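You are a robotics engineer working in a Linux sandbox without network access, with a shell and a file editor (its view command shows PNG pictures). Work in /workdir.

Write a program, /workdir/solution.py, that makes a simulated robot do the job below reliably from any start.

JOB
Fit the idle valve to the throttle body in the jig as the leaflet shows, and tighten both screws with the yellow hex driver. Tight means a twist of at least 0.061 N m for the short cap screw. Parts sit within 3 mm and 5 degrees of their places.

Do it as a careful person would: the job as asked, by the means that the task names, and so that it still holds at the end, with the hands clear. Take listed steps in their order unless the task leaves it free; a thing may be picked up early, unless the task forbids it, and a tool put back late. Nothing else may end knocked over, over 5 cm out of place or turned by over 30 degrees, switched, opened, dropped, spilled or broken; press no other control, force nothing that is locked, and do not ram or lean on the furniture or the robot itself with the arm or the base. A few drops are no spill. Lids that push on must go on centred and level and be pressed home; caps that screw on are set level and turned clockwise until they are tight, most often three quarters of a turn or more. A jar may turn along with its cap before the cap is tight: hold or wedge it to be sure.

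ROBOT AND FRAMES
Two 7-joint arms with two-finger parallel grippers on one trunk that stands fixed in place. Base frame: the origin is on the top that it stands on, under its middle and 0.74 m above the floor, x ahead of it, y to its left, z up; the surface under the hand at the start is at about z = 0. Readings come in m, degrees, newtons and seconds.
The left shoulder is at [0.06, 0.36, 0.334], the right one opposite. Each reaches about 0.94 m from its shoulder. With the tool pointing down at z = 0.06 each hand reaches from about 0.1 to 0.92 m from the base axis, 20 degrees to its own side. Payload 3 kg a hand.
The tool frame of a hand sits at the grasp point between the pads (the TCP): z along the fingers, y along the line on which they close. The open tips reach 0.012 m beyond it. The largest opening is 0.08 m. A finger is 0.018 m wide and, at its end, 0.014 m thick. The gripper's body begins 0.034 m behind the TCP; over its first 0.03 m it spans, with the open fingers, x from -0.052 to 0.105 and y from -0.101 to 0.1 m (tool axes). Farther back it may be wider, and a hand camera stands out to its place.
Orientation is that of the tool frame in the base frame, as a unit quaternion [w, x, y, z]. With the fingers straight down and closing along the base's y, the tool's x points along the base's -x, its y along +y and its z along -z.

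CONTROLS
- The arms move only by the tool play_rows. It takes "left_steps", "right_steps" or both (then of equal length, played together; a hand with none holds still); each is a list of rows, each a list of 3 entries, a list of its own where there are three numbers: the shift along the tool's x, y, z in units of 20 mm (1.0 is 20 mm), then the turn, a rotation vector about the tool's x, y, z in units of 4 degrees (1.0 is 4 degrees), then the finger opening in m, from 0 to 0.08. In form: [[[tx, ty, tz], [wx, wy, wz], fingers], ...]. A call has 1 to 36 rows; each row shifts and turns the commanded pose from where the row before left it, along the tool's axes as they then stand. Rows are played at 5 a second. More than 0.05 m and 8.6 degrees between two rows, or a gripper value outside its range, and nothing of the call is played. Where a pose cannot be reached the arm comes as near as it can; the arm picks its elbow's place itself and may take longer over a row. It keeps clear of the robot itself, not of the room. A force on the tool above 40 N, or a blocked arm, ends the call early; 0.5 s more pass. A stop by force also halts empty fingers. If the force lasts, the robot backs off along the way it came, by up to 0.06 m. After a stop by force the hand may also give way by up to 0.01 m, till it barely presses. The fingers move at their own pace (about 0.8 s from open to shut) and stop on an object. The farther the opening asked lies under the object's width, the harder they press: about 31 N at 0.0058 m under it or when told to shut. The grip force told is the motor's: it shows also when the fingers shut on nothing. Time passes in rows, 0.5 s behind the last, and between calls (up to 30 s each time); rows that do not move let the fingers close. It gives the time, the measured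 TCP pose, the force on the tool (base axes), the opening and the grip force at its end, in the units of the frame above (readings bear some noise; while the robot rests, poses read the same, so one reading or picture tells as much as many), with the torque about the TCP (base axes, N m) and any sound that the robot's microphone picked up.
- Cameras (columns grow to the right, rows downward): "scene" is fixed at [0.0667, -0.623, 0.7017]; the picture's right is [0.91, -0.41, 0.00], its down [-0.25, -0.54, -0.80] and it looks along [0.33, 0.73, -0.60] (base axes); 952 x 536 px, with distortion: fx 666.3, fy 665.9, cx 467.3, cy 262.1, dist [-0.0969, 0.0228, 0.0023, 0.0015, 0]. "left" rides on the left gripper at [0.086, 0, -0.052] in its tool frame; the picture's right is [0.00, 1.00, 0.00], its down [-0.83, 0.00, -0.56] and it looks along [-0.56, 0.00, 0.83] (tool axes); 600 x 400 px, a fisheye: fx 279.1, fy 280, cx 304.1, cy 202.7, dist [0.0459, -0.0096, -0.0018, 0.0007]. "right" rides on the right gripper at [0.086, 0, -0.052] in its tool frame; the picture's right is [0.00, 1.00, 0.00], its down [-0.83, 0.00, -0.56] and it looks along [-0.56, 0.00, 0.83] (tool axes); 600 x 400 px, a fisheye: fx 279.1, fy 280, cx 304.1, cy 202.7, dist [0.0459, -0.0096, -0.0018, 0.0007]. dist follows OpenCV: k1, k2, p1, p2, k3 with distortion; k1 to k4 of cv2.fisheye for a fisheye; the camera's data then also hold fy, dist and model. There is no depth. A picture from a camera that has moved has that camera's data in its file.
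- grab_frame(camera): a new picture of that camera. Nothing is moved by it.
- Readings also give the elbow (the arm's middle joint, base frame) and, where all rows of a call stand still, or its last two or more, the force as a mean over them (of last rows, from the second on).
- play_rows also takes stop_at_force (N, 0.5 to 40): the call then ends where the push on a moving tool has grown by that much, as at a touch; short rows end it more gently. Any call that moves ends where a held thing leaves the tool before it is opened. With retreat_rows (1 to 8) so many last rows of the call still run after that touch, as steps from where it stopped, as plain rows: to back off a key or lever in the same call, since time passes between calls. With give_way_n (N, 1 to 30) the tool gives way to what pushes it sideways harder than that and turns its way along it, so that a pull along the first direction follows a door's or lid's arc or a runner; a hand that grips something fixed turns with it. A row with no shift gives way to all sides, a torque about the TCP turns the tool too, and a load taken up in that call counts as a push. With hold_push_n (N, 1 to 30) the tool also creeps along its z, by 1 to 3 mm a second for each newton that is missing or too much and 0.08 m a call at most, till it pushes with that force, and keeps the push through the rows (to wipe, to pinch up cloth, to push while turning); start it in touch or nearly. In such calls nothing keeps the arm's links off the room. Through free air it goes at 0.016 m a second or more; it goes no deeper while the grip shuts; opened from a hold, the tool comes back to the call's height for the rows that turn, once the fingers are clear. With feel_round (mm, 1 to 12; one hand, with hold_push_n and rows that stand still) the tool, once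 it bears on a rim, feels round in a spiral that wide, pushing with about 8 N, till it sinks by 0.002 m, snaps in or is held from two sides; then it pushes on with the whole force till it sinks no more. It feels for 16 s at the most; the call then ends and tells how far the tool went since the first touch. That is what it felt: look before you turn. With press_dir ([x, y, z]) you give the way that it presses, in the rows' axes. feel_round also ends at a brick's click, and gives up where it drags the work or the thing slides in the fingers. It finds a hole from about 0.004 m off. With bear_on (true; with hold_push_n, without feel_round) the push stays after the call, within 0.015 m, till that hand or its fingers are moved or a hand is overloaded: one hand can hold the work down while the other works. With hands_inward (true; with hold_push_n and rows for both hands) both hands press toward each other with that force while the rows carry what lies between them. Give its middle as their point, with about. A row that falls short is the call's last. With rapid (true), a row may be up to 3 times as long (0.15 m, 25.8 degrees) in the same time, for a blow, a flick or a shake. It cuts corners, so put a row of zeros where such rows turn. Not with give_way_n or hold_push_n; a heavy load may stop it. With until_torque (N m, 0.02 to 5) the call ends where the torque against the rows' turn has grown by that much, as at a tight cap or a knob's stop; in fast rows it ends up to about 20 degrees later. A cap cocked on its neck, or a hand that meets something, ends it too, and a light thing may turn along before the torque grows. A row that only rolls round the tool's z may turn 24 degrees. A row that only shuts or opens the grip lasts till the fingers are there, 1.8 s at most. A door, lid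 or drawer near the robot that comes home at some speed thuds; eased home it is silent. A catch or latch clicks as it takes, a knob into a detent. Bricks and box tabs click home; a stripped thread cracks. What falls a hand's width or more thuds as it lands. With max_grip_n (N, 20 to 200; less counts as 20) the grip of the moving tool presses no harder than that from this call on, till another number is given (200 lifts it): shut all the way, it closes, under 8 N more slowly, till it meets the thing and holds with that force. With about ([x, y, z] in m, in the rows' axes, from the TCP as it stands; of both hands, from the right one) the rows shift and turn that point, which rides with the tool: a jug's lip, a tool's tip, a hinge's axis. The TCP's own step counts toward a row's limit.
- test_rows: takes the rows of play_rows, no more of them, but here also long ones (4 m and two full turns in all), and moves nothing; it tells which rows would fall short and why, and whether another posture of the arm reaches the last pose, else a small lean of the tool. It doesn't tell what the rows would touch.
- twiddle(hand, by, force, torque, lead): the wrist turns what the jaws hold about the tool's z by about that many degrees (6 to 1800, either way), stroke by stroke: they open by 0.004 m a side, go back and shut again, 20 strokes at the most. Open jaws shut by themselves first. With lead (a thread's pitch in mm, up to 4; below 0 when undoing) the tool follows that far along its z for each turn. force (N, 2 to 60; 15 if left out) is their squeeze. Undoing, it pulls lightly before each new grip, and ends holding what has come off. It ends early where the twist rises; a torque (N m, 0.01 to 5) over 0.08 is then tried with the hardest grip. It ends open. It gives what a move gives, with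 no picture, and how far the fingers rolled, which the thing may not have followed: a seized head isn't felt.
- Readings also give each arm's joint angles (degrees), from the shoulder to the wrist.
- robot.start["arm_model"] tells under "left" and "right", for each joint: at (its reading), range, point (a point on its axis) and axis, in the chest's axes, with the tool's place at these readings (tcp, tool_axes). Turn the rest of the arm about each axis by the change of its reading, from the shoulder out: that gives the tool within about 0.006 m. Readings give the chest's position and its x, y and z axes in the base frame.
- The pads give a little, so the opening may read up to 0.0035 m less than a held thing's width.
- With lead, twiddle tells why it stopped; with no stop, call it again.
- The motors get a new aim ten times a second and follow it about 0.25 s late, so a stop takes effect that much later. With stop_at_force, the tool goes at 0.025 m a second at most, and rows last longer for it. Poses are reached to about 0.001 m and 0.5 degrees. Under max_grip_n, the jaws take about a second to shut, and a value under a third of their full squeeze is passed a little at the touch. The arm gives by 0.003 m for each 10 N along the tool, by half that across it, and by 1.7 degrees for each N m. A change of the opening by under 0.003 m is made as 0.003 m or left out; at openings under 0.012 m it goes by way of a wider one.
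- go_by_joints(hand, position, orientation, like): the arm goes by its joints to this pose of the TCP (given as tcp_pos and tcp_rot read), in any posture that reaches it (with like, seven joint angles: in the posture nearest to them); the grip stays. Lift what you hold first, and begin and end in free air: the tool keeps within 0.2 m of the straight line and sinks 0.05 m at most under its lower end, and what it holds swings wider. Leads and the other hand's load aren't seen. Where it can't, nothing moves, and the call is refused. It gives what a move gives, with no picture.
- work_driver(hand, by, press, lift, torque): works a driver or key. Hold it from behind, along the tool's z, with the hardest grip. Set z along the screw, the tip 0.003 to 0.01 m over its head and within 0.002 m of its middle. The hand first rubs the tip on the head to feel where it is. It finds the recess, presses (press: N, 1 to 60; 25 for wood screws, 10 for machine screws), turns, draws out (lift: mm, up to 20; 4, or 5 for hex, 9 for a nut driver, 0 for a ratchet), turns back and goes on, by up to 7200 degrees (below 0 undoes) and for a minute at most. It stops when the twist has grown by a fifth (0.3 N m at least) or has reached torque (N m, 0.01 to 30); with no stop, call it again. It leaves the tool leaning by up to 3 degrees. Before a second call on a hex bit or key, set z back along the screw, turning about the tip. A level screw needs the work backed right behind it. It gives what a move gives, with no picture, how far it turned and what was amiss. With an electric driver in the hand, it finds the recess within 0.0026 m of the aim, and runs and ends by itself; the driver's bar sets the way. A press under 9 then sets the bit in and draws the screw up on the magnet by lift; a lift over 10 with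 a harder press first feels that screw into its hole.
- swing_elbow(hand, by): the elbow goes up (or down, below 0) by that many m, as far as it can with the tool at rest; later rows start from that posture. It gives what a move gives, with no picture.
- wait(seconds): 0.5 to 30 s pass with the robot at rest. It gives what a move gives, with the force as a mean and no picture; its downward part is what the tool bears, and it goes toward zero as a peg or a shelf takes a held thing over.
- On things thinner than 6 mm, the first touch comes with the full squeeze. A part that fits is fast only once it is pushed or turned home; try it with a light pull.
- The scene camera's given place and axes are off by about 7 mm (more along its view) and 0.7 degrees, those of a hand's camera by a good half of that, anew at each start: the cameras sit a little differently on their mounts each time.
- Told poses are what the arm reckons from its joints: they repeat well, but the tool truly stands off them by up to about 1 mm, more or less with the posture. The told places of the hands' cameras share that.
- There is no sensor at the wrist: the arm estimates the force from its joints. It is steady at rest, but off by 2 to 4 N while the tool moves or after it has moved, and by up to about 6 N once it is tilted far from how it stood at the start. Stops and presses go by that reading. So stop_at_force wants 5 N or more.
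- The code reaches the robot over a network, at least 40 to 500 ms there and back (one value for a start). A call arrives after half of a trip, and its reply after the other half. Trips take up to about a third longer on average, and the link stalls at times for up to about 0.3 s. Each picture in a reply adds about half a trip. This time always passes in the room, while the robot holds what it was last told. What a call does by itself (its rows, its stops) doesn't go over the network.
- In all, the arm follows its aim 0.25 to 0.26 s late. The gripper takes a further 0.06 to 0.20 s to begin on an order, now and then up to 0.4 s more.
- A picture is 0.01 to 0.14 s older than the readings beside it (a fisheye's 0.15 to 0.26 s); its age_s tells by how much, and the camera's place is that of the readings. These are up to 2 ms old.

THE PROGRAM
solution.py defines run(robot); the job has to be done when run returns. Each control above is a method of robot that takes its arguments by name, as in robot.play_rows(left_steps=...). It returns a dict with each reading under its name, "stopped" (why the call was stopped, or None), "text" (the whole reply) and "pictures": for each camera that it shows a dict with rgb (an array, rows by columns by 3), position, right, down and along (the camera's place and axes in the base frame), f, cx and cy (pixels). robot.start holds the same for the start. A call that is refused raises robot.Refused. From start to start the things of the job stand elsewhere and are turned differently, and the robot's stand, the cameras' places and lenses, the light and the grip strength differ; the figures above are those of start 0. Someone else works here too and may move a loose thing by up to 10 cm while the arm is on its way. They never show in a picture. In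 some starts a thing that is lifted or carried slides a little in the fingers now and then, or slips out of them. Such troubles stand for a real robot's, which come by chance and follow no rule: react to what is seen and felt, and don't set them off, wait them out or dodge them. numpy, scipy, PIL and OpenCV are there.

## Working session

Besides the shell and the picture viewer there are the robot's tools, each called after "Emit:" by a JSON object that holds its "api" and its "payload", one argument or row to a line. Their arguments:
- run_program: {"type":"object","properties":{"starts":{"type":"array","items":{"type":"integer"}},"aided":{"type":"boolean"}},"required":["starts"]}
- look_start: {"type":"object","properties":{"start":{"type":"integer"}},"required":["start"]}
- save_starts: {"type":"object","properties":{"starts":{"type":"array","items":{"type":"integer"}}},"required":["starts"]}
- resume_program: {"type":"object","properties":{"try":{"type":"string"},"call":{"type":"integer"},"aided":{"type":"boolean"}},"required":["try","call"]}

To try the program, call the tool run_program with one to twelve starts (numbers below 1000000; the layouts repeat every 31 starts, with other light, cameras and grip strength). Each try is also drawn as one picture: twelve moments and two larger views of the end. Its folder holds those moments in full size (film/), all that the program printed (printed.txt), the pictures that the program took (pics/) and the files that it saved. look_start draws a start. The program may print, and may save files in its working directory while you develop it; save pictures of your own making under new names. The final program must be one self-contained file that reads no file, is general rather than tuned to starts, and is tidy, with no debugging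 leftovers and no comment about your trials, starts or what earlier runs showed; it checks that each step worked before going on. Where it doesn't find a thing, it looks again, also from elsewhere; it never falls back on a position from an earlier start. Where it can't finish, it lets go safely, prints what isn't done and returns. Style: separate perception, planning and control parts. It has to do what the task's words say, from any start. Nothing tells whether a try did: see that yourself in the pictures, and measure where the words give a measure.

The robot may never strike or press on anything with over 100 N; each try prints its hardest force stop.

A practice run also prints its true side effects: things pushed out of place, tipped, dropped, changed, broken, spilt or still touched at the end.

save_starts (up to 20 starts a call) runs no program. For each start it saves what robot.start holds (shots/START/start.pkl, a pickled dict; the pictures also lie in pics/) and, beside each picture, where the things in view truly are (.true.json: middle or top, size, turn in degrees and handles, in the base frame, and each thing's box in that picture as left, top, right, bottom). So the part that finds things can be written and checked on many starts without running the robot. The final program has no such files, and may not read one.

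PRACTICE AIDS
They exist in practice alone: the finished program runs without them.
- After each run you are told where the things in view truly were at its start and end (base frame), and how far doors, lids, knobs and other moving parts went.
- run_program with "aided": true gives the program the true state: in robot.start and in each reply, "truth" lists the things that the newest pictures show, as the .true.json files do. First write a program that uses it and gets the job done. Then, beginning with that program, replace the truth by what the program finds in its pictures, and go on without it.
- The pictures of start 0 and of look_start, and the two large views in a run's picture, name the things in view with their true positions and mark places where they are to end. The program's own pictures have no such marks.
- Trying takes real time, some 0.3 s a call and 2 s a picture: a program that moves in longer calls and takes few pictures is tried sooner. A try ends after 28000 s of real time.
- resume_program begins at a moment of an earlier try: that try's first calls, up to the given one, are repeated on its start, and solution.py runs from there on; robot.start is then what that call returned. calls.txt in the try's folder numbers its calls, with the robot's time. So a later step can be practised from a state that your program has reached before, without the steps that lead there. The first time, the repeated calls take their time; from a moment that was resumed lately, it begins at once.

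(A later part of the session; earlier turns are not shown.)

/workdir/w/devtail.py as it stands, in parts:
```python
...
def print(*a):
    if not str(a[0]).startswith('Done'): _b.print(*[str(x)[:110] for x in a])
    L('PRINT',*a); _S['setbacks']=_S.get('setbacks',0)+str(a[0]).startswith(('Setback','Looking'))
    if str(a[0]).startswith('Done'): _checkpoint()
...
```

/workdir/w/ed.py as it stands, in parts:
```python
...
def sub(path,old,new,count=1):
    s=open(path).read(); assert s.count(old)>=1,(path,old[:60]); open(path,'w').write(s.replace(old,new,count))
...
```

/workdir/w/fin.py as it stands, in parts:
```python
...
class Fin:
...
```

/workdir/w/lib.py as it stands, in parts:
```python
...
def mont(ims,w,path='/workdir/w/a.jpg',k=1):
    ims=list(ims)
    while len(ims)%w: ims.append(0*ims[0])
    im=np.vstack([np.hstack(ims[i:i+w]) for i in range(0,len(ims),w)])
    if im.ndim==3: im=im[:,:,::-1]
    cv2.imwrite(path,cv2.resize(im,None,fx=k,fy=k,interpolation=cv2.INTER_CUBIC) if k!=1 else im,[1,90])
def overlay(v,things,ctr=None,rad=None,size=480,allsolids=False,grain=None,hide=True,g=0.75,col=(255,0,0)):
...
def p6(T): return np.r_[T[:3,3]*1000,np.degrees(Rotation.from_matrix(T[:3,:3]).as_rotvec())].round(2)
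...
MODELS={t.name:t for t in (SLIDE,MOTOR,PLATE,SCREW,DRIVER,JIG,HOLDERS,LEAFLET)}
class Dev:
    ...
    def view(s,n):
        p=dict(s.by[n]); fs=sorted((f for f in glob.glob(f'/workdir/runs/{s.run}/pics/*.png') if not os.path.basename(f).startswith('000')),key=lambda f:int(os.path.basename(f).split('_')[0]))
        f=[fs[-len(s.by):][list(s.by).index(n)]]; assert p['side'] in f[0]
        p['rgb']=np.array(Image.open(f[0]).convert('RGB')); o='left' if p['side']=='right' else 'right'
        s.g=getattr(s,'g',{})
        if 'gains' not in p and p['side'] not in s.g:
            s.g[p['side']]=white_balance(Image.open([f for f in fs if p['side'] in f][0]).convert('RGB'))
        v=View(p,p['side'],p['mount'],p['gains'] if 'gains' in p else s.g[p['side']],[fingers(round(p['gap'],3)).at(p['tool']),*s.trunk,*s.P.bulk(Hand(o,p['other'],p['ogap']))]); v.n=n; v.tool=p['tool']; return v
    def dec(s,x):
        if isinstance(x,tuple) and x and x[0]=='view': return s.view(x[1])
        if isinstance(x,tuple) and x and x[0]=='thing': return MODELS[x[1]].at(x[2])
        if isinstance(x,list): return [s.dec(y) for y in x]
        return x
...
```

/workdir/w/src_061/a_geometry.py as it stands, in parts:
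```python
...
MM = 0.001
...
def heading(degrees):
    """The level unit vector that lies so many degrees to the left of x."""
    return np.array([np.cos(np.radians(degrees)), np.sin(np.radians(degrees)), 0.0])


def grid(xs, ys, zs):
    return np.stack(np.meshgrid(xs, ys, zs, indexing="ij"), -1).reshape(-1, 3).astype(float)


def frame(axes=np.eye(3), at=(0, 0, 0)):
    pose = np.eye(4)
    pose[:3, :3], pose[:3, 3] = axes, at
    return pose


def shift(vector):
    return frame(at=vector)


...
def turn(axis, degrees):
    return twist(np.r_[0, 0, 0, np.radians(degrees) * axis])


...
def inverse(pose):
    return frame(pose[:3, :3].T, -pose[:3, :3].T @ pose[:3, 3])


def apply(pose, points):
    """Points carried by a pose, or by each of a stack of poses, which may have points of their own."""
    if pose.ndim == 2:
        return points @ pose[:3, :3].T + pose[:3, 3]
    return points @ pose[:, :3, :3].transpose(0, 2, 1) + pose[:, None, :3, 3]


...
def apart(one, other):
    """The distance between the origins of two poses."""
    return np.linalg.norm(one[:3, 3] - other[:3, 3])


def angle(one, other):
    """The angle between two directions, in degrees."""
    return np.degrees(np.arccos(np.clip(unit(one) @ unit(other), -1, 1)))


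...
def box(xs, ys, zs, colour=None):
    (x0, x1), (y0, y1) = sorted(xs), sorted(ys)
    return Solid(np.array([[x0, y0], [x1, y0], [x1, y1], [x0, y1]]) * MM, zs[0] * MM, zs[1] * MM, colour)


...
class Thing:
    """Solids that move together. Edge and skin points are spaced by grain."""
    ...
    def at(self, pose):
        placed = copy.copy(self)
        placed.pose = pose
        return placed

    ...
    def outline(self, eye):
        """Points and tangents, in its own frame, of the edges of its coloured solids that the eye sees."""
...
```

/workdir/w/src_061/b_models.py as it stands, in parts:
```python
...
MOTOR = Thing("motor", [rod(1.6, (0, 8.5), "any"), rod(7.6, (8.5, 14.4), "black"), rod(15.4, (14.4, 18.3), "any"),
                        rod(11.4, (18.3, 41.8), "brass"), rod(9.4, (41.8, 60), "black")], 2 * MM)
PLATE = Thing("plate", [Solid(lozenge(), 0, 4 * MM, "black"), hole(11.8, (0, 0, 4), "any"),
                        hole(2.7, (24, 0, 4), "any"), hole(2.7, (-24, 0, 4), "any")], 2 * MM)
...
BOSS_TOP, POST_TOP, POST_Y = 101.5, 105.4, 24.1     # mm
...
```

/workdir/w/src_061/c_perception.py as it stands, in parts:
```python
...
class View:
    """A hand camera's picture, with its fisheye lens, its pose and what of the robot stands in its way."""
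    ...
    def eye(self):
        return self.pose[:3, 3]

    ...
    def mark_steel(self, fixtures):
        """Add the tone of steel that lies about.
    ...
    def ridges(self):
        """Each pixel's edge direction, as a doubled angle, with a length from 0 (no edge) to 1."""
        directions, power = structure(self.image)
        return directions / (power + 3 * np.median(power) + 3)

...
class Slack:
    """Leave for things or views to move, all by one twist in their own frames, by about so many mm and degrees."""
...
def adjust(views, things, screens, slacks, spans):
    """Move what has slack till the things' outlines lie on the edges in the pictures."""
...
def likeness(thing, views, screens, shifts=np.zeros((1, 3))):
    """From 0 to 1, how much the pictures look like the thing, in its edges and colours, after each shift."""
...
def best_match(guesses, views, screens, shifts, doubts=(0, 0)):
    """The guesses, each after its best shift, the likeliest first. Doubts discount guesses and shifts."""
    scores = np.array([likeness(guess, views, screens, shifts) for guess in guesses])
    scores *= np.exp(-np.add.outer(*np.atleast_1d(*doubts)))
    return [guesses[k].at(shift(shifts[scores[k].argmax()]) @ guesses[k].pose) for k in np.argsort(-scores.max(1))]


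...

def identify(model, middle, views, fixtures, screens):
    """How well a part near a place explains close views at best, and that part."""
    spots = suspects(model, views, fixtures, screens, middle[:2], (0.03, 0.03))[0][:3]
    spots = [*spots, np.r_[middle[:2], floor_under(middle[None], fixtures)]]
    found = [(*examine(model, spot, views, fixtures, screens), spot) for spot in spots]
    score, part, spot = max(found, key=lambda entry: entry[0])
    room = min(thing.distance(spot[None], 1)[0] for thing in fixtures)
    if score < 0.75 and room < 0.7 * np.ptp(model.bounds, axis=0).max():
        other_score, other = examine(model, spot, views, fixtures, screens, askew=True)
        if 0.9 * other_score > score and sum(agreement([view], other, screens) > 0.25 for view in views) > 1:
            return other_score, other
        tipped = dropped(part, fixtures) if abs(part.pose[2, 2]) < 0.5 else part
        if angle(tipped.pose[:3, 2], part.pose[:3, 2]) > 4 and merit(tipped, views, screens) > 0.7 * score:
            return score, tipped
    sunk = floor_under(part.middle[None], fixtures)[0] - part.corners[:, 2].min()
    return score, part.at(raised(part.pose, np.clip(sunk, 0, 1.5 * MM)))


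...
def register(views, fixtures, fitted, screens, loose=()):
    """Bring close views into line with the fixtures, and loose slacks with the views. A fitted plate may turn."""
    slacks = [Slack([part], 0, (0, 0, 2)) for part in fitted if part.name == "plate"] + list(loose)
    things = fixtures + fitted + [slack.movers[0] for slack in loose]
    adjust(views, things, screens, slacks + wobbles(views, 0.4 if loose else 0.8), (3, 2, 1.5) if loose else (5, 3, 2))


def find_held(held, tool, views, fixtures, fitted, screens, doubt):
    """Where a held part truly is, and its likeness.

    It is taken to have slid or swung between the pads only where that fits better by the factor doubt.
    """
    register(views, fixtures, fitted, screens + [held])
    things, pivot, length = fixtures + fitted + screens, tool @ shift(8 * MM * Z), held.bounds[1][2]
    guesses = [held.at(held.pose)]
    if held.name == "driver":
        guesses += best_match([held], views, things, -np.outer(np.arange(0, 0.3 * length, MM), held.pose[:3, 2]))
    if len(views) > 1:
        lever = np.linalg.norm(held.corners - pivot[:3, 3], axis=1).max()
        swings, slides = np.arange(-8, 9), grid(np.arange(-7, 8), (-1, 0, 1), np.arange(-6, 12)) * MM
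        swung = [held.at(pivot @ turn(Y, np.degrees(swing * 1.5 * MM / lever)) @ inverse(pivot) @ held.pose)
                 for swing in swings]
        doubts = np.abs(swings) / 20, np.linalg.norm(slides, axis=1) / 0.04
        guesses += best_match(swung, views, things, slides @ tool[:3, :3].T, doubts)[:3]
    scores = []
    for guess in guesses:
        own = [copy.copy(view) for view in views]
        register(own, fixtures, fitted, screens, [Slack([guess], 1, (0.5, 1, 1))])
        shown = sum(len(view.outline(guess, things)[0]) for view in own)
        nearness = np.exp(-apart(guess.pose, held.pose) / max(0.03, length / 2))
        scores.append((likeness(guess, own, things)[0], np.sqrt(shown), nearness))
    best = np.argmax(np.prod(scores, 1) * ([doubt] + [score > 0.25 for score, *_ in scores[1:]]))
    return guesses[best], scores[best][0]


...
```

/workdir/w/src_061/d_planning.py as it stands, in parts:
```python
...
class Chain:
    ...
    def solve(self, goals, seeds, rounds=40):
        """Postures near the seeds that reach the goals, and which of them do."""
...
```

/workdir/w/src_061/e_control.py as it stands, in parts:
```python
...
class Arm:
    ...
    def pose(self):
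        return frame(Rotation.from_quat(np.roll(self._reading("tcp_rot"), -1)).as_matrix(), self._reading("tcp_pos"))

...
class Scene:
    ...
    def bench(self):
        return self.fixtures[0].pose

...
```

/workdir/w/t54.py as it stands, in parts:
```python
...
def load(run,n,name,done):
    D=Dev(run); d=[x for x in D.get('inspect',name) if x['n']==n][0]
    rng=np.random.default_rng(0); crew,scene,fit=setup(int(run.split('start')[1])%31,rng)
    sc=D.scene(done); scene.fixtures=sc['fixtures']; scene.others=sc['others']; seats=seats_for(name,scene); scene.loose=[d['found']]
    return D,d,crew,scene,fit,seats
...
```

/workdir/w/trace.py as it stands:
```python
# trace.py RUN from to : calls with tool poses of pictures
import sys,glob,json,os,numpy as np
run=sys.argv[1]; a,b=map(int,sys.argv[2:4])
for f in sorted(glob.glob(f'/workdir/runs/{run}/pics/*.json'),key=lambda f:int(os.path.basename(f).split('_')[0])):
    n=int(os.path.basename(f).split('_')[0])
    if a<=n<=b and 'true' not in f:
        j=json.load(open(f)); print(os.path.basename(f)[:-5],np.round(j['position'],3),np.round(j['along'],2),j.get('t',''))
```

```bash
cd /workdir/w; cat > t66.py <<'EOF'
from lib import *
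G=pickle.load(open('gauges.pkl','rb')); dec=lambda t:MODELS[t[0]].at(t[1])
def mv(d):
    v=View.__new__(View); v.__dict__.update(d); v.image=v.image.astype(np.float32); v.ridges=v.ridges.astype(np.float32); return v
def cands(held,tool,views,fixtures,fitted,screens,fat):
    register(views, fixtures, fitted, screens + [held])
    things, pivot = fixtures + fitted + screens, tool @ shift(8 * MM * Z)
    if fat: views[1].screens=views[1].screens+[Thing('f',[box((-9-fat,9+fat),(w*3.6,w*17.6),(-7,12+fat)) for w in (-1,1)]).at(tool)]
    guesses=[held.at(held.pose)]
    lever = np.linalg.norm(held.corners - pivot[:3, 3], axis=1).max()
    swings, slides = np.arange(-8, 9), grid(np.arange(-7, 8), (-1, 0, 1), np.arange(-6, 12)) * MM
    swung = [held.at(pivot @ turn(Y, np.degrees(swing * 1.5 * MM / lever)) @ inverse(pivot) @ held.pose) for swing in swings]
    doubts = np.abs(swings) / 20, np.linalg.norm(slides, axis=1) / 0.04
    bm=best_match(swung, views, things, slides @ tool[:3, :3].T, doubts)
    guesses+=bm[:4]+[g for g in bm[4:] if angle(g.pose[:3,2],held.pose[:3,2])<1]
    out=[]
    for guess in guesses:
        own = [copy.copy(view) for view in views]
        register(own, fixtures, fitted, screens, [Slack([guess], 1, (0.5, 1, 1))])
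        out.append((guess.pose,likeness(guess, own, things)[0],sum(len(view.outline(guess, things)[0]) for view in own)))
    return out
fat=float(sys.argv[1]); res=[]
for n,h,tool,vs,fx,ft,ot in G:
    for sw in (0,-15,15):
        truth=dec(h); pivot=frame(tool[:3,:3],apply(truth.pose,18.3*MM*Z))
        held=truth.at(pivot@turn(Y,sw)@inverse(pivot)@truth.pose)
        res.append((n,sw,truth.pose,held.pose.copy(),tool,cands(held,tool,[mv(v) for v in vs],*[[dec(t) for t in q] for q in (fx,ft,ot)],fat)))
pickle.dump(res,open(f'cands{fat}.pkl','wb'))
EOF
export OMP_NUM_THREADS=1 OPENBLAS_NUM_THREADS=1; time (python3 t66.py 0 & python3 t66.py 0.8 & wait)
```

```text
real	3m55.301s
user	7m42.441s
sys	0m2.269s
```

```bash
cd /workdir; sed -n 330,600p src/d_planning.py
```

```text
        """An arm's clearance. Only the other arm gets near its shoulder, and only its forearm near its pedestal."""
        chain = self.chains[side]
        centres, radii = chain.spheres(postures)
        checks = ((slice(4), 0, [thing for thing in things if thing.name in ("arm", "palm")]),
                  (slice(4, None), 0, [thing for thing in things if thing is not chain.pedestal]),
                  (slice(16, None), 0.025, [chain.pedestal]))
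        return np.min([self._gap(centres[:, some], radii[some] - slack, near) for some, slack, near in checks], 0)

    def postures(self, hand, stages, things):
        """For each list of poses, the best posture at the first one from which the arm gets to all.

        Gives the postures and their costs, which are infinite where there is none.
        """
        chain, stages = self.chains[hand.side], np.asarray(stages)
        seeds = np.array([chain.seeds(poses[0]) + [hand.posture] for poses in stages])
        goals = np.repeat(stages, seeds.shape[1], axis=0)
        first, good = chain.solve(goals[:, 0], seeds.reshape(-1, 7))
        costs = 0.3 * np.abs(first - hand.posture).max(1)
        postures = first.copy()
        for stage in range(stages.shape[1]):
            alive = np.flatnonzero(good)
            if not len(alive):
                break
            if stage:
                postures[alive], good[alive] = chain.solve(goals[alive, stage], postures[alive], rounds=14)
            room = self.arm_room(hand.side, postures[alive], things)
            good[alive] &= room > 0
            costs[alive] += (chain.strain(postures[alive]) + 1 - room / ROOM) / stages.shape[1]
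        costs = np.where(good, costs, np.inf).reshape(len(stages), -1)
        return first.reshape(seeds.shape)[np.arange(len(stages)), costs.argmin(1)], costs.min(1)

    def choose(self, hand, stages, costs, things, most=480):
        """Of several lists of poses with their costs, the best that the arm can follow, or None."""
        order = [k for k in np.argsort(costs) if np.isfinite(costs[k])][:most]
        best = None
        for first in range(0, len(order), 40):
            batch = order[first:first + 40]
            if best and best.cost < costs[batch[0]] + 1:
                break
            postures, strains = self.postures(hand, [stages[k] for k in batch], things)
            totals = costs[batch] + strains
            k = totals.argmin()
            if totals[k] < (best.cost if best else np.inf):
                best = Choice(hand.side, batch[k], list(stages[batch[k]]), postures[k], totals[k])
        return best

    def viewpoint(self, hand, points, eyes, costs, things, screens):
        """Where to hold the hand so that its camera, at one of the eyes, sees points past the screens."""
        hidden = np.array([np.any([screen.hides(points, eye) for screen in screens], 0).mean() for eye in eyes])
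        cramped = np.min([thing.distance(eyes, ROOM) for thing in things], 0) < ROOM
        costs = np.where(cramped | (hidden > 0.7), np.inf, costs + 12 * hidden)
        order, best = np.argsort(costs)[:np.isfinite(costs).sum()], None
        aims = [(roll + 10 * k, *aim) for k, aim in enumerate(((10, 0), (26, 0), (12, 28), (12, -28)))
                for roll in range(0, 360, 40)]
        for first in range(0, len(order), 20):
            batch = order[first:first + 20]
            if best and best.cost < costs[batch[0]] + 2:
                break
            poses = np.array([looking(eyes[k], points.mean(0), *aim) for k in batch for aim in aims])
            room = self.hand_room(poses, hand.opening, things, hand.load, fine=False)
            totals = np.add.outer(costs[batch], [(abs(aside) + rise - 10) / 60 for _, rise, aside in aims]).ravel()
            totals = np.where(room > TRAVEL_MARGIN, totals + 1 - room / ROOM + 0.6 * (1 + poses[:, 2, 2]), np.inf)
            choices = [best, self.choose(hand, poses[:, None], totals, things, most=120)]
            best = min(filter(None, choices), key=lambda choice: choice.cost, default=None)
        return best

    def sweep(self, hand, poses):
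        """The room that an empty arm takes up while it goes through poses."""
        things, postures = [], hand.posture[None]
        for pose in poses:
            postures, _ = self.chains[hand.side].solve(pose[None], postures, rounds=14)
            things += [self.chains[hand.side].body(postures[0]), PALM.at(pose),
                       fingers(round(hand.opening, 3)).at(pose)]
        return things

    def descent(self, hand, ends, heights, things, openings, costs=0.0, ways=Z):
        """Of several poses for a hand to come down to, each from its height, the best, or None."""
        ends, ways = np.asarray(ends), np.broadcast_to(ways, (len(ends), 3))
        heights, openings = np.broadcast_to(heights, len(ends))[:, None], np.broadcast_to(openings, len(ends))
        costs = costs + LEANING * (1 + ends[:, 2, 2])
        for rise, least, ample in ((0, 0.2, 0.3), (2, 0.7, 2.5), (6, 1, 6), (14, 1, 12),
                                   (26, 1.5, 20), (42, 1.5, 20), (70, 2, 20)):
            alive = np.flatnonzero(np.isfinite(costs))
            if len(alive):
                room = self.hand_room(backed(ends, ways, heights.clip(None, rise * MM))[alive],
                                      openings[alive], things) / MM
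                costs[alive] += np.where(room > least, 0.7 * ramp(room, ample, least) ** 2, np.inf)
        return self.choose(hand, np.stack([backed(ends, ways, heights), ends], 1), costs, things)

    def placing(self, hand, grip, width, seats, things):
        """The best seat for a part in this grip, spun as the part will be, and the way down to it; or None."""
        seats = [replace(seat, pose=seat.pose @ turn(Z, spin)) for seat in seats for spin in seat.spins]
        releases = np.array([seat.release(grip) for seat in seats])
        heights = np.minimum([seat.mouth + 0.06 for seat in seats], CARRY_HEIGHT) - releases[:, 2, 3]
        choice = self.descent(hand, releases @ inverse(grip), heights, things, width + RELEASE,
                              np.array([seat.cost for seat in seats]))
        return choice and (seats[choice.index], choice)

    def transfer(self, hand, part, necks, floors, seats, things):
        """The best way for an arm to take a part by a neck to one of the seats, or None."""
        options, best = [], None
        for neck, floor in itertools.product(necks, floors):
            for poses, lean in itertools.product(stances(part, neck), neck.leans):
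                grip, lack = best_grip(poses[0], neck, lean, floor)
                placed = [seat.pose @ turn(Z, spin) for seat in seats[:2] for spin in seat.spins]
                downs = [-(np.array(ends) @ inverse(grip))[:, 2, 2].min() for ends in (poses, placed)]
                if np.isfinite(lack) and downs[0] > 0.45 and downs[1] > 0:
                    options.append((lack + LEANING * (2 - sum(downs)), lack, neck, grip, poses))
        for least, lack, neck, grip, poses in sorted(options, key=lambda option: option[0]):
            if best and best.cost < least + 2:
                break
            width = neck.width * MM
            openings = np.repeat([width + 12 * MM, width + 5.5 * MM], len(poses))
            pick = self.descent(hand, np.array(poses * 2) @ inverse(grip), LIFT, things + [part], openings,
                                np.repeat([0, 1.2], len(poses)))
            placing = pick and self.placing(hand, grip, width, seats, things)
            cost = lack + pick.cost + placing[1].cost if placing else np.inf
            if cost < (best.cost if best else np.inf):
                best = Transfer(grip, openings[pick.index], (width - neck.slack * MM, width + 1.5 * MM),
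                                pick, seats, cost)
        return best

    def rough_picks(self, part, floor, things):
        """Pinches that get at a part in a tight corner: for each way of holding the hand, the best of many."""
        field, shell = Field(things, part.middle), part.shell(np.ptp(part.bounds, axis=0).max() / 8)

        def rate(settings, fine=False):
            ends, ways, openings, costs = pinches(part, floor, settings.reshape(-1, 7))
            poses = raised(ends, 3 * MM)
            rooms = [self.hand_room(ends, openings, [field], fine=fine) * 6,
                     self.hand_room(poses, openings, [field], fine=fine),
                     self.hand_room(poses, openings / 3, [field], fine=False),
                     self.hand_room(shoved(poses, settings[..., 5].ravel() * MM), openings, [field], fine=False)]
            for distance in (0.012, 0.035, 0.065):
                moved = backed(poses, ways, distance)
                rooms += [self.hand_room(moved, openings, [field], fine=False),
                          self._gap(shell + (moved - poses)[:, None, :3, 3], -4 * MM, [field])]
            return (costs + (np.maximum(3.3 - np.array(rooms) / MM, 0) ** 1.5).sum(0)).reshape(settings.shape[:-1])

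        kinds = np.pad(grid(np.arange(0, 360, 20), np.arange(-56, 57, 16), [0]), ((0, 0), (0, 4)))
        leeway, rows = np.array([10, 8, 14, 70, 10, 30, 5]), np.arange(len(kinds))
        tries = kinds + self.random.uniform(-leeway, leeway, (100, *kinds.shape))
        tries = tries[np.argsort(pinches(part, floor, tries.reshape(-1, 7))[3].reshape(100, -1), 0)[:16], rows]
        costs = rate(tries)
        for share, steps, fine in ((1, np.geomspace(1, 0.3, 8), False), (0.25, np.geomspace(0.7, 0.1, 24), True)):
            hopeful = np.argsort(costs.min(0))[:int(share * len(kinds))]
            kinds, rows = kinds[hopeful], rows[:len(hopeful)]
            tries = tries[np.argsort(costs[:, hopeful], 0)[:3], hopeful]
            costs = rate(tries, fine)
            for step in steps:
                changes = self.random.normal(0, step, (4, *kinds.shape)) * [7, 6, 4, 18, 3, 6, 2]
                changed = tries[costs.argmin(0), rows] + changes * (self.random.random(changes.shape) < 0.5)
                changed = changed.clip(kinds - leeway, kinds + leeway)
                tries, costs = np.vstack([tries, changed]), np.vstack([costs, rate(changed, fine)])
        best = np.argsort(costs, 0)[:8], rows
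        return *pinches(part, floor, tries[best].reshape(-1, 7))[:3], costs[best].ravel()

    def rescue(self, hand, part, picks, bench, things):
        """The best way for an arm to take a part to the open table by one of the rough picks, or None."""
        poses, ways, openings, costs = picks
        pick = self.descent(hand, poses, LIFT, things + [part], openings, np.where(costs < 16, costs, np.inf), ways)
        if not pick:
            return None
        tool = poses[pick.index]
        aside = apply(inverse(tool), part.middle)[1]
        grip = shift(-aside * Y) @ inverse(tool) @ part.pose
        seats = spare_seats(part.at(tool @ grip), self.chains[hand.side].shoulder, bench, things, tool)
        return Transfer(grip, openings[pick.index], (2.5 * MM, WIDE_OPEN), pick, seats, pick.cost,
                        ways[pick.index], aside)

    def dragging(self, hand, part, things):
        """How shut fingers can draw a part to where there is more room: the poses above, on and past it; or None."""
        shell = part.shell(np.ptp(part.bounds, axis=0).max() / 8) + 2 * MM * Z
        pulls = np.array([DRAG * heading(way) for way in range(0, 360, 20)])
        standing = [thing for thing in things if thing is not TABLE]
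        rooms = sum(self._gap(shell + share * pulls[:, None], 0, standing) / share for share in (0.2, 0.6, 1))
        top = shift(np.r_[balance_point(part)[:2], part.corners[:, 2].max()])
        ends = np.array([top @ turn(Z, spin) @ turn(Y, 180 + lean) @ shift(np.array([9 * np.sign(lean), 0, -12]) * MM)
                         for spin in range(0, 360, 10) for lean in range(-40, 41, 10)])
        for pull in map(shift, pulls[np.argsort(-rooms)[:5]]):
            costs = np.where(self.hand_room(pull @ ends, 0, things) > 2 * MM, 0, np.inf)
            choice = self.descent(hand, ends, LIFT, things, 0, costs)
            if choice:
                return replace(choice, poses=choice.poses + [pull @ choice.poses[1]])
        return None

    def _exits(self, chain, posture):
        """Postures with the hand drawn up or back, and with the elbow swung."""
        tool = chain.tools(posture)[0]
        goals = [raised(tool @ shift(-back * Z), up) for up, back in ((0.05, 0), (0.14, 0), (0, 0.07), (0.07, 0.07))]
        postures, good = chain.solve(np.array(goals), np.tile(posture, (len(goals), 1)), rounds=20)
        return postures[good]

    def route(self, hand, goal, things, detour=False, zone=None):
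        """Postures that lead to the goal with straight, free joint moves between them, or None.

        If a zone is given, the hand's load keeps within it.
        """
        chain, start = self.chains[hand.side], hand.posture

        def room(postures):
            tools = chain.tools(postures)
            rooms = [self.hand_room(tools, hand.opening, things, hand.load, fine=False),
                     self.arm_room(hand.side, postures, things) + TRAVEL_MARGIN / 2]
            if zone:
                rooms.append(ROOM - zone.distance((tools @ hand.load.pose)[:, :3, 3], 1).clip(0))
            return np.min(rooms, 0)

        ends = np.array([start, goal])
        room_at_ends = room(ends) - 2 * MM

        def free(one, other):
            path = np.linspace(one, other, 2 + int(np.abs(other - one).max() / np.radians(1.5)))
            wanted = (room_at_ends + 0.03 * np.abs(path[:, None] - ends).max(2)).min(1).clip(None, TRAVEL_MARGIN)
            return all((room(path[part]) >= wanted[part]).all() for part in (slice(None, None, 6), slice(None)))

        if not detour and free(start, goal):
            return [goal]
        trees = [[[end]] + [[end, node] for node in self._exits(chain, end) if free(end, node)] for end in ends]
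        links = [] if detour else list(itertools.product(*trees))[1:]
        for one, other in sorted(links, key=lambda pair: len(pair[0]) + len(pair[1])):
            if free(one[-1], other[-1]):
                return (one + other[::-1])[1:]
        for attempt in range(800):
            grown, other = trees[attempt % 2], trees[1 - attempt % 2]
            centre = start + self.random.random() * (goal - start) if attempt % 6 < 4 else grown[-1][-1]
            sample = centre + self.random.normal(0, 0.25 + attempt / 800, 7)
            branch = min(grown, key=lambda path: np.linalg.norm(path[-1] - sample))
            step = sample - branch[-1]
            node = np.clip(branch[-1] + step * min(1, 0.8 / np.abs(step).max()), chain.low, chain.high)
            if not free(branch[-1], node):
                continue
            grown.append(branch + [node])
            twig = min(other, key=lambda path: np.linalg.norm(path[-1] - node))
            if free(node, twig[-1]):
                path = grown[-1] + twig[::-1]
                path = path[::-1] if attempt % 2 else path
                return path[1:] if detour else self._shortened(path, free)[1:]
        return None

    @staticmethod
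    def _shortened(path, free):
        kept, place = [path[0]], 0
        while place < len(path) - 1:
            place = next(k for k in range(len(path) - 1, place, -1) if k == place + 1 or free(path[place], path[k]))
            kept.append(path[place])
        return kept

    def hops(self, hand, route):
        """A route cut into joint moves in which the tool keeps close to a straight line. Short ones are slow."""
        chain, hops = self.chains[hand.side], []
        for one, other in zip([hand.posture] + route, route):
            for count in range(1, 17):
                path = np.linspace(one, other, 2 * count + 1)
                places = chain.tools(path)[:, :3, 3]
                bulge = np.linalg.norm(places[1::2] - (places[:-1:2] + places[2::2]) / 2, axis=1).max()
                stride = np.linalg.norm(np.diff(places[::2], axis=0), axis=1).max()
                if bulge < 0.04 and (not hand.load or stride < CARRY_STRIDE):
                    break
            hops += list(path[2::2])
        return hops
```

```bash
cd /workdir/w; cat > t67.py <<'EOF'
from lib import *
for fat in (0.0,0.8):
  res=pickle.load(open(f'cands{fat}.pkl','rb'))
  for scale,doubt in ((1e9,1.2),(60,1.2),(40,1.2),(25,1.2),(15,1.2),(1,1.2),(1e9,1.0),(40,1.0),(25,1.0)):
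    e={0:[],15:[]}; bad=[]
    for n,sw,truth,held,tool,c in res:
        sc=[l*np.sqrt(sh)*np.exp(-apart(p,held)/0.03-angle(p[:3,2],held[:3,2])/scale)*(doubt if k==0 else l>0.25) for k,(p,l,sh) in enumerate(c)]
        p=c[np.argmax(sc)][0]; a=angle(p[:3,2],truth[:3,2]); e[abs(sw)].append(a)
        if not sw and a>6: bad.append('%s(%.0f)'%(n,a))
    e0,e1=np.array(e[0]),np.array(e[15])
    print(fat,scale,doubt,'straight: >3: %d >6: %d >10: %d'%((e0>3).sum(),(e0>6).sum(),(e0>10).sum()),'| swung: <6: %d <10: %d >18: %d of %d'%((e1<6).sum(),(e1<10).sum(),(e1>18).sum(),len(e1)),*bad[:6])
EOF
python3 t67.py
```

```text
0.0 1000000000.0 1.2 straight: >3: 7 >6: 4 >10: 2 | swung: <6: 74 <10: 76 >18: 4 of 126 start55:330(8) start51:231(10) start78:252(10) 80(15)
0.0 60 1.2 straight: >3: 2 >6: 0 >10: 0 | swung: <6: 32 <10: 34 >18: 4 of 126
0.0 40 1.2 straight: >3: 1 >6: 0 >10: 0 | swung: <6: 14 <10: 16 >18: 1 of 126
0.0 25 1.2 straight: >3: 0 >6: 0 >10: 0 | swung: <6: 4 <10: 4 >18: 1 of 126
0.0 15 1.2 straight: >3: 0 >6: 0 >10: 0 | swung: <6: 1 <10: 1 >18: 1 of 126
0.0 1 1.2 straight: >3: 0 >6: 0 >10: 0 | swung: <6: 0 <10: 0 >18: 0 of 126
0.0 1000000000.0 1.0 straight: >3: 23 >6: 8 >10: 3 | swung: <6: 92 <10: 98 >18: 6 of 126 start39:473(10) start34:444(8) start55:330(8) start102:351(14) start51:231(10) start51:452(8)
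0.0 40 1.0 straight: >3: 5 >6: 1 >10: 0 | swung: <6: 24 <10: 31 >18: 3 of 126 start55:330(8)
0.0 25 1.0 straight: >3: 2 >6: 0 >10: 0 | swung: <6: 7 <10: 8 >18: 2 of 126
0.8 1000000000.0 1.2 straight: >3: 6 >6: 4 >10: 3 | swung: <6: 62 <10: 66 >18: 7 of 126 start55:330(9) start51:231(15) start78:252(10) 80(16)
0.8 60 1.2 straight: >3: 1 >6: 0 >10: 0 | swung: <6: 21 <10: 24 >18: 3 of 126
0.8 40 1.2 straight: >3: 1 >6: 0 >10: 0 | swung: <6: 11 <10: 13 >18: 2 of 126
0.8 25 1.2 straight: >3: 0 >6: 0 >10: 0 | swung: <6: 3 <10: 4 >18: 0 of 126
0.8 15 1.2 straight: >3: 0 >6: 0 >10: 0 | swung: <6: 1 <10: 1 >18: 0 of 126
0.8 1 1.2 straight: >3: 0 >6: 0 >10: 0 | swung: <6: 0 <10: 0 >18: 0 of 126
0.8 1000000000.0 1.0 straight: >3: 22 >6: 7 >10: 4 | swung: <6: 83 <10: 94 >18: 8 of 126 start39:473(10) start55:330(9) start102:351(14) start51:231(15) start51:452(9) start78:252(10)
0.8 40 1.0 straight: >3: 6 >6: 1 >10: 0 | swung: <6: 20 <10: 27 >18: 3 of 126 start55:330(9)
0.8 25 1.0 straight: >3: 1 >6: 0 >10: 0 | swung: <6: 4 <10: 6 >18: 1 of 126
```

```bash
cd /workdir/w; cat ed.py; python3 - <<'EOF'
exec(open('ed.py').read())
sub(C,"""        nearness = np.exp(-apart(guess.pose, held.pose) / max(0.03, length / 2))
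""","""        nearness = np.exp(-apart(guess.pose, held.pose) / max(0.03, length / 2)
                          - angle(guess.pose[:3, 2], held.pose[:3, 2]) / 50)
""")
EOF
cat ../runs/061_start72/printed.txt | uniq -c | head -20; python3 trace.py 061_start72 150 330 | tail -42; grep -h "seated motor" ../runs/0[3-9]*/log.txt | awk '{print $7}' | sort -n | tr '\n' ' '
```

```text
G,M,C,D,E,F=[f'/workdir/src/{n}.py' for n in ('a_geometry','b_models','c_perception','d_planning','e_control','f_job')]; T='/workdir/w/devtail.py'
def sub(path,old,new,count=1):
    s=open(path).read(); assert s.count(old)>=1,(path,old[:60]); open(path,'w').write(s.replace(old,new,count))
def between(path,a,b,new):
    s=open(path).read(); i=s.index(a); j=s.index(b,i) if b else len(s); open(path,'w').write(s[:i]+new+s[j:])
      1 Done: finding the jig.
      1 Done: fitting the slide.
      1 Done: fitting the motor.
      1 Setback with the plate: it slipped out of the fingers
      1 Looking for the plate again.
      1 Setback with the plate: the plate was not found
      1 Looking for the plate again.
      1 Setback with the plate: the plate was not found
      1 Looking for the plate again.
      1 Setback with the plate: the plate was not found
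      1 Looking for the plate again.
      1 Setback with the plate: the plate was not found
      1 Looking for the plate again.
      1 Setback with the plate: the plate was not found
      1 Looking for the plate again.
      1 Setback with the plate: the plate was not found
      1 Looking for the plate again.
      1 Giving up: the plate was not found. Not done: fitting the plate, putting in the screws, tightening the screws, putting the driver back, checking the screws.
202_left [0.244 0.151 0.412] [ 0.07 -0.18 -0.98] 
204_left [0.244 0.03  0.412] [ 0.25  0.   -0.97] 
210_right [ 0.244 -0.39   0.409] [ 0.25  0.   -0.97] 
212_right [ 0.244 -0.27   0.41 ] [ 0.07  0.17 -0.98] 
215_right [ 0.244 -0.149  0.409] [ 0.25 -0.   -0.97] 
217_right [ 0.504 -0.225  0.208] [-0.42  0.15 -0.9 ] 
219_right [ 0.372 -0.082  0.208] [-0.15 -0.19 -0.97] 
221_right [ 0.257 -0.226  0.218] [ 0.17  0.17 -0.97] 
224_right [ 0.372 -0.367  0.208] [ 0.08  0.43 -0.9 ] 
228_right [ 0.354 -0.068  0.13 ] [-0.59  0.34 -0.73] 
230_right [0.319 0.029 0.13 ] [-0.44 -0.44 -0.78] 
233_right [ 0.474 -0.163  0.127] [-0.64  0.15 -0.76] 
235_right [ 0.379 -0.083  0.128] [-0.34 -0.57 -0.74] 
238_right [ 0.403 -0.298  0.143] [ 0.21  0.51 -0.83] 
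241_right [ 0.355 -0.268  0.151] [ 0.56  0.04 -0.83] 
246_left [0.262 0.21  0.412] [ 0.24 -0.   -0.97] 
248_left [0.263 0.081 0.412] [ 0.08 -0.18 -0.98] 
250_left [ 0.263 -0.039  0.412] [ 0.24  0.   -0.97] 
257_right [ 0.262 -0.46   0.409] [ 0.25  0.   -0.97] 
259_right [ 0.262 -0.34   0.41 ] [ 0.08  0.17 -0.98] 
261_right [ 0.262 -0.22   0.41 ] [ 0.25 -0.   -0.97] 
263_right [ 0.503 -0.226  0.208] [-0.41  0.15 -0.9 ] 
265_right [ 0.372 -0.084  0.208] [-0.15 -0.19 -0.97] 
267_right [ 0.256 -0.226  0.218] [ 0.17  0.17 -0.97] 
271_right [ 0.371 -0.368  0.208] [ 0.08  0.43 -0.9 ] 
274_right [ 0.403 -0.297  0.142] [ 0.21  0.51 -0.83] 
276_right [ 0.356 -0.267  0.151] [ 0.56  0.03 -0.83] 
282_right [ 0.252 -0.189  0.128] [ 0.07 -0.05 -1.  ] 
284_right [ 0.341 -0.137  0.128] [-0.51 -0.57 -0.64] 
292_left [0.305 0.27  0.412] [ 0.25 -0.   -0.97] 
294_left [0.305 0.139 0.412] [ 0.07 -0.17 -0.98] 
296_left [0.305 0.02  0.412] [ 0.25 -0.   -0.97] 
302_right [ 0.305 -0.399  0.409] [ 0.25  0.   -0.97] 
304_right [ 0.304 -0.28   0.41 ] [ 0.08  0.17 -0.98] 
307_right [ 0.304 -0.16   0.41 ] [ 0.24 -0.   -0.97] 
309_right [ 0.504 -0.226  0.208] [-0.42  0.15 -0.9 ] 
311_right [ 0.372 -0.083  0.208] [-0.15 -0.19 -0.97] 
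313_right [ 0.257 -0.226  0.218] [ 0.17  0.17 -0.97] 
316_right [ 0.371 -0.368  0.207] [ 0.08  0.44 -0.9 ] 
320_right [ 0.117 -0.77   0.192] [ 0.42  0.22 -0.88] 
322_right [ 0.204 -0.585  0.192] [ 0.    0.29 -0.96] 
325_right [ 0.222 -0.37   0.193] [-0.09  0.22 -0.97] 
0.60 0.62 0.63 0.64 0.65 0.65 0.66 0.66 0.67 0.67 0.68 0.68 0.69 0.69 0.69 0.69 0.69 0.69 0.70 0.70 0.70 0.70 0.70 0.71 0.71 0.71 0.71 0.72 0.72 0.74 0.74 
```

```bash
cd /workdir/w; cat > t68.py <<'EOF'
from fin import *
F=Fin('061_start72'); print(p6(F.bench))
ctr=np.array([0.28,-0.04,0.012])
if __name__=='__main__':
    vs=[F.view(n) for n in (228,230,204,219)]
    mont([overlay(v,[],ctr,0.055,450) for v in vs],4)
EOF
python3 t68.py
```

```text
[ 360.28 -225.18   -0.18   -0.      0.      0.07]
```

View /workdir/w/a.jpg

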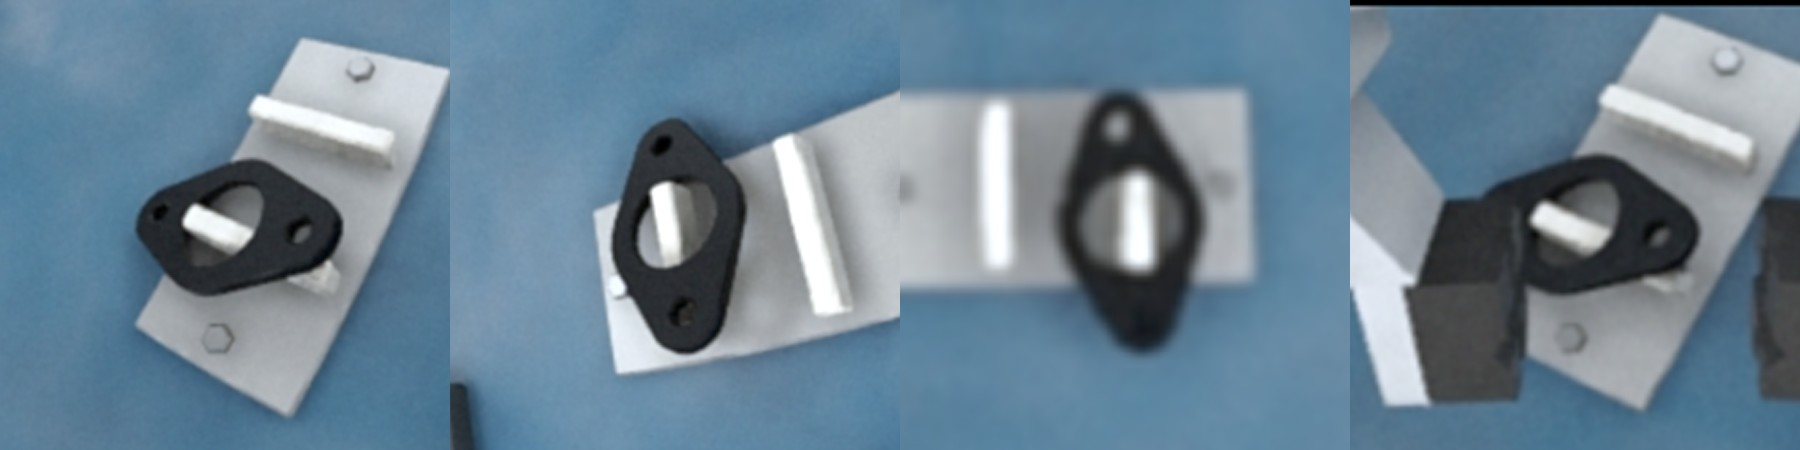

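```bash
cd /workdir/w; python3 - <<'EOF'
exec(open('ed.py').read())
sub(C,'''def identify(model, middle''','''def unhook(part, views, screens):
    """How well a part that has caught on something, and so rests in no plain way, explains the views; and that part."""
    tips = [np.eye(4)] + [turn(heading(way), tip) for way in range(0, 360, 45) for tip in (20, 45)]
    steps, reach = np.arange(-4, 5) / 4, 0.2 * np.ptp(part.bounds, axis=0).max()
    guesses = [part.at(shift(part.middle + reach * Z) @ tip @ shift(-part.middle) @ part.pose) for tip in tips]
    guesses = best_match(guesses, views, [], grid(steps, steps, 1.5 * steps) * reach)
    for guess in guesses:
        for spans in ((12, 8, 6), (4, 3, 2, 1.5)):
            adjust(views, [guess], screens, [Slack([guess], 4, 10)], spans)
    return max(((likeness(guess, views, screens)[0], guess) for guess in guesses), key=lambda guess: guess[0])


def identify(model, middle''')
EOF
cat > t69.py <<'EOF'
from t68 import *
ft=[MOTOR.at(F.bench@shift((BOSS_TOP-14.2)*MM*Z))]; furn=F.fx+F.others[:1]; scr=F.fx+F.others+ft; ims=[]
for ns,c in (((228,230),ctr),((233,235),None),((238,241),None),((282,284),None)):
    vs=[F.view(n) for n in ns]
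    for v in vs: v.mark_steel(F.fx+F.others)
    if c is None:
        A=sum(np.eye(3)-np.outer(v.pose[:3,2],v.pose[:3,2]) for v in vs); c=np.linalg.solve(A,sum((np.eye(3)-np.outer(v.pose[:3,2],v.pose[:3,2]))@v.eye for v in vs))
    t0=time.time(); s,p=identify(PLATE,c,vs,furn,scr); t1=time.time(); s2,q=unhook(p,vs,scr)
    print(ns,c,'%.2f'%s,p.middle,'%.0fs'%(t1-t0),'| %.2f'%s2,q.middle,'tilt %.0f'%angle(q.pose[:3,2],Z),'%.0fs'%(time.time()-t1))
    ims+=[overlay(v,[q],q.middle,0.055,400) for v in vs]
mont(ims,4)
EOF
python3 t69.py
```

```text
[ 360.28 -225.18   -0.18   -0.      0.      0.07]
(228, 230) [ 0.28  -0.04   0.012] 0.29 [ 0.28  -0.039  0.016] 12s | 0.74 [ 0.28  -0.04   0.012] tilt 18 1s
(233, 235) [ 0.353 -0.141  0.027] 0.06 [ 0.373 -0.179  0.014] 5s | 0.09 [ 0.37  -0.184  0.01 ] tilt 29 1s
(238, 241) [ 0.419 -0.263  0.078] 0.00 [ 0.378 -0.249  0.014] 5s | 0.17 [ 0.361 -0.259  0.024] tilt 49 1s
(282, 284) [ 0.266 -0.195  0.053] 0.00 [ 0.286 -0.176  0.002] 5s | 0.08 [ 0.298 -0.189  0.029] tilt 63 1s
```

View /workdir/w/a.jpg

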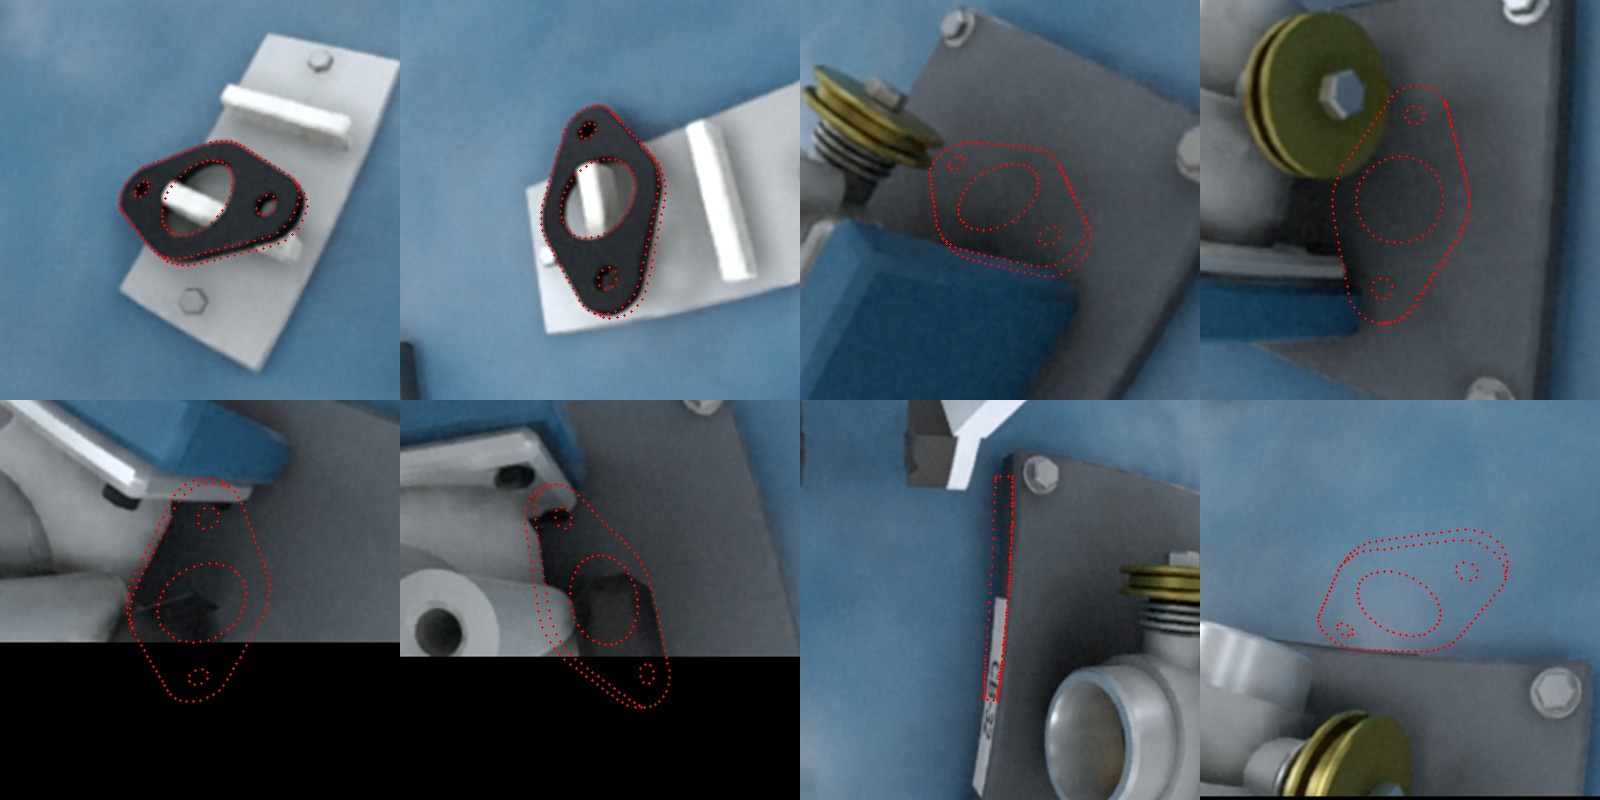

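```bash
cd /workdir/w; cat mc.py | head -50; cat t55.py
```

```text
# Monte Carlo of dropped parts: python3 mc.py seed count names
from tr import *
class FakeLink:
    def __init__(s,st): s.readings=dict(st)
def setup(n,rng):
    st,B,F,leaf,parts,drv=world(n,rng); link=FakeLink(st); scene=Scene(); crew=Crew(link,scene)
    for side in SIDES:
        r=crew.rests[side]; link.readings[side+'_joint angles']=np.degrees(r.posture); link.readings[side+'_tcp_pos']=r.poses[0][:3,3]
        link.readings[side+'_tcp_rot']=np.roll(Rotation.from_matrix(r.poses[0][:3,:3]).as_quat(),1)
    scene.fixtures=F; scene.others=[leaf,drv]; scene.unknown=[]; scene.loose=parts
    scout=Scout(crew); return crew,scene,Fitter(crew,scout)
def seats_for(name,scene):
    B=scene.bench; order=['slide','motor','plate','screw','driver']; k=order.index(name)
    scene.fitted=[SLIDE.at(raised(B,.07)),MOTOR.at(raised(B,.0873)),PLATE.at(raised(B,.1054)@turn(Z,90))][:k]
    scene.loose=[p for p in scene.loose if order.index(p.name)>k]
    if name=='driver': scene.others=scene.others[:1]
    return {'slide':[Seat(raised(B,.07),.1015,.1015)],'motor':[Seat(raised(B,.0873),.1015)],'plate':[Seat(raised(B,.1054),.147,spins=range(90,360,180))],
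      'screw':[Seat(B@shift([0,y*.0241,.0975]),PLATE_TOP,PLATE_TOP) for y in (-1,1)],'driver':[Seat(B@STAND,STAND_TOP,spins=range(0,360,60))]}[name]
def drop(model,scene,crew,rng,rolling):
    solid=scene.solid+crew.trunk
    def free(p): return min(t.distance(p.shell(2*MM),.01).min() for t in solid)>-.0002 and p.middle[0]>.03
    def put(xy,lean,yaw):
        p=laid(model,np.r_[xy,floor_under(np.r_[xy,0][None],scene.fixtures)],lean,yaw)
        return p if free(p) or lean%180==0 and model is not PLATE else dropped(p,scene.fixtures)
    while True:
        xy=scene.bench[:2,3]+rng.normal(0,1,2)*([.1,.15] if rng.random()<.7 else [.05,.06]); yaw=rng.uniform(0,360)
        lean={'slide':90,'motor':99,'plate':0,'screw':84,'driver':90}[model.name]
        if model is SLIDE and rng.random()<.15: lean=rng.choice([0,180])
        p=put(xy,lean,yaw)
        if not free(p): continue
        if rolling and lean%180:
            w=unit(np.cross(Z,p.pose[:3,2]))[:2]
            for k in range(60):
                q=p.at(shift(np.r_[w*.0015,0])@p.pose)
                if not free(q): break
                if floor_under(q.middle[None],scene.fixtures)[0]<floor_under(p.middle[None],scene.fixtures)[0]: break
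                p=q
        return p
if __name__=='__main__':
    seed,count=int(sys.argv[1]),int(sys.argv[2]); names=sys.argv[3].split(','); import builtins; pr=builtins.print
    for k in (map(int,sys.argv[4].split(',')) if len(sys.argv)>4 else range(seed,seed+count)):
        rng=np.random.default_rng(k); n=int(rng.integers(31)); name=names[k%len(names)]; crew,scene,fit=setup(n,rng); seats=seats_for(name,scene)
        p=drop(MODELS[name],scene,crew,rng,k//len(names)%2); scene.loose.insert(0,p); t0=time.time(); builtins.print=lambda *a:None
        plan=fit.plan(p,NECKS[name],seats); how='direct'
        if not plan:
            plan=fit._plan_to_free(p); how='free'
            if not plan: how='DRAG' if any(crew.planner.dragging(a.hand,p,fit._obstacles(a,p)) for a in crew.arms.values()) else 'NONE'
        if plan and how=='free' and not crew.planner.placing(crew.arms[plan.pick.side].hand,plan.grip,plan.opening-.004,plan.seats,fit._obstacles(crew.arms[plan.pick.side],p)): how='NOSEAT'
        if plan and crew.planner.route(crew.arms[plan.pick.side].hand.__class__(plan.pick.side,crew.arms[plan.pick.side].hand.posture,plan.opening),plan.pick.posture,crew.obstacles(plan.pick.side)) is None: how='NOROUTE'
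        pr(k,n,name,how,plan and round(plan.cost,1),'rel',((p.middle-scene.bench[:3,3])*1000).round(),'abs',(p.middle[:2]*1000).round(),'ax',p.pose[:3,2].round(1),'%.0fs'%(time.time()-t0),flush=True)
# re-run identify on all logged inspections: t55.py name runglob
from lib import *
name=sys.argv[1]
for run in sorted(os.path.basename(os.path.dirname(f)) for p in sys.argv[2:] for f in glob.glob(f'/workdir/runs/{p}/dev.pkl')):
    D=Dev(run)
    try: sc=D.scene(1)
    except Exception: continue
    B=sc['fixtures'][0].pose
    for raw in D.dumps:
        if raw['tag']!='inspect' or raw['guess'][1]!=name: continue
        d={k:D.dec(v) for k,v in raw.items()}; views=d['views']
        if min(np.linalg.norm(v.eye-d['guess'].middle) for v in views)>.25 or raw['n']-max(v.n for v in views)>8: continue
        for v in views: v.mark_steel(sc['fixtures']+sc['others'])
        t0=time.time(); s,p=identify(MODELS[name],d['guess'].middle,views,sc['fixtures']+sc['others'][:1],d['things'])
        f=d['found']; pr=lambda p:'%s tilt %3.0f'%(((p.middle-B[:3,3])*1000).round(1),angle(p.pose[:3,2],Z))
        print(run,raw['n'],'was',pr(f) if f else None,'now %.2f'%s,pr(p),'OK' if s>=Scout.CONVINCING[name] else '',flush=True)
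```

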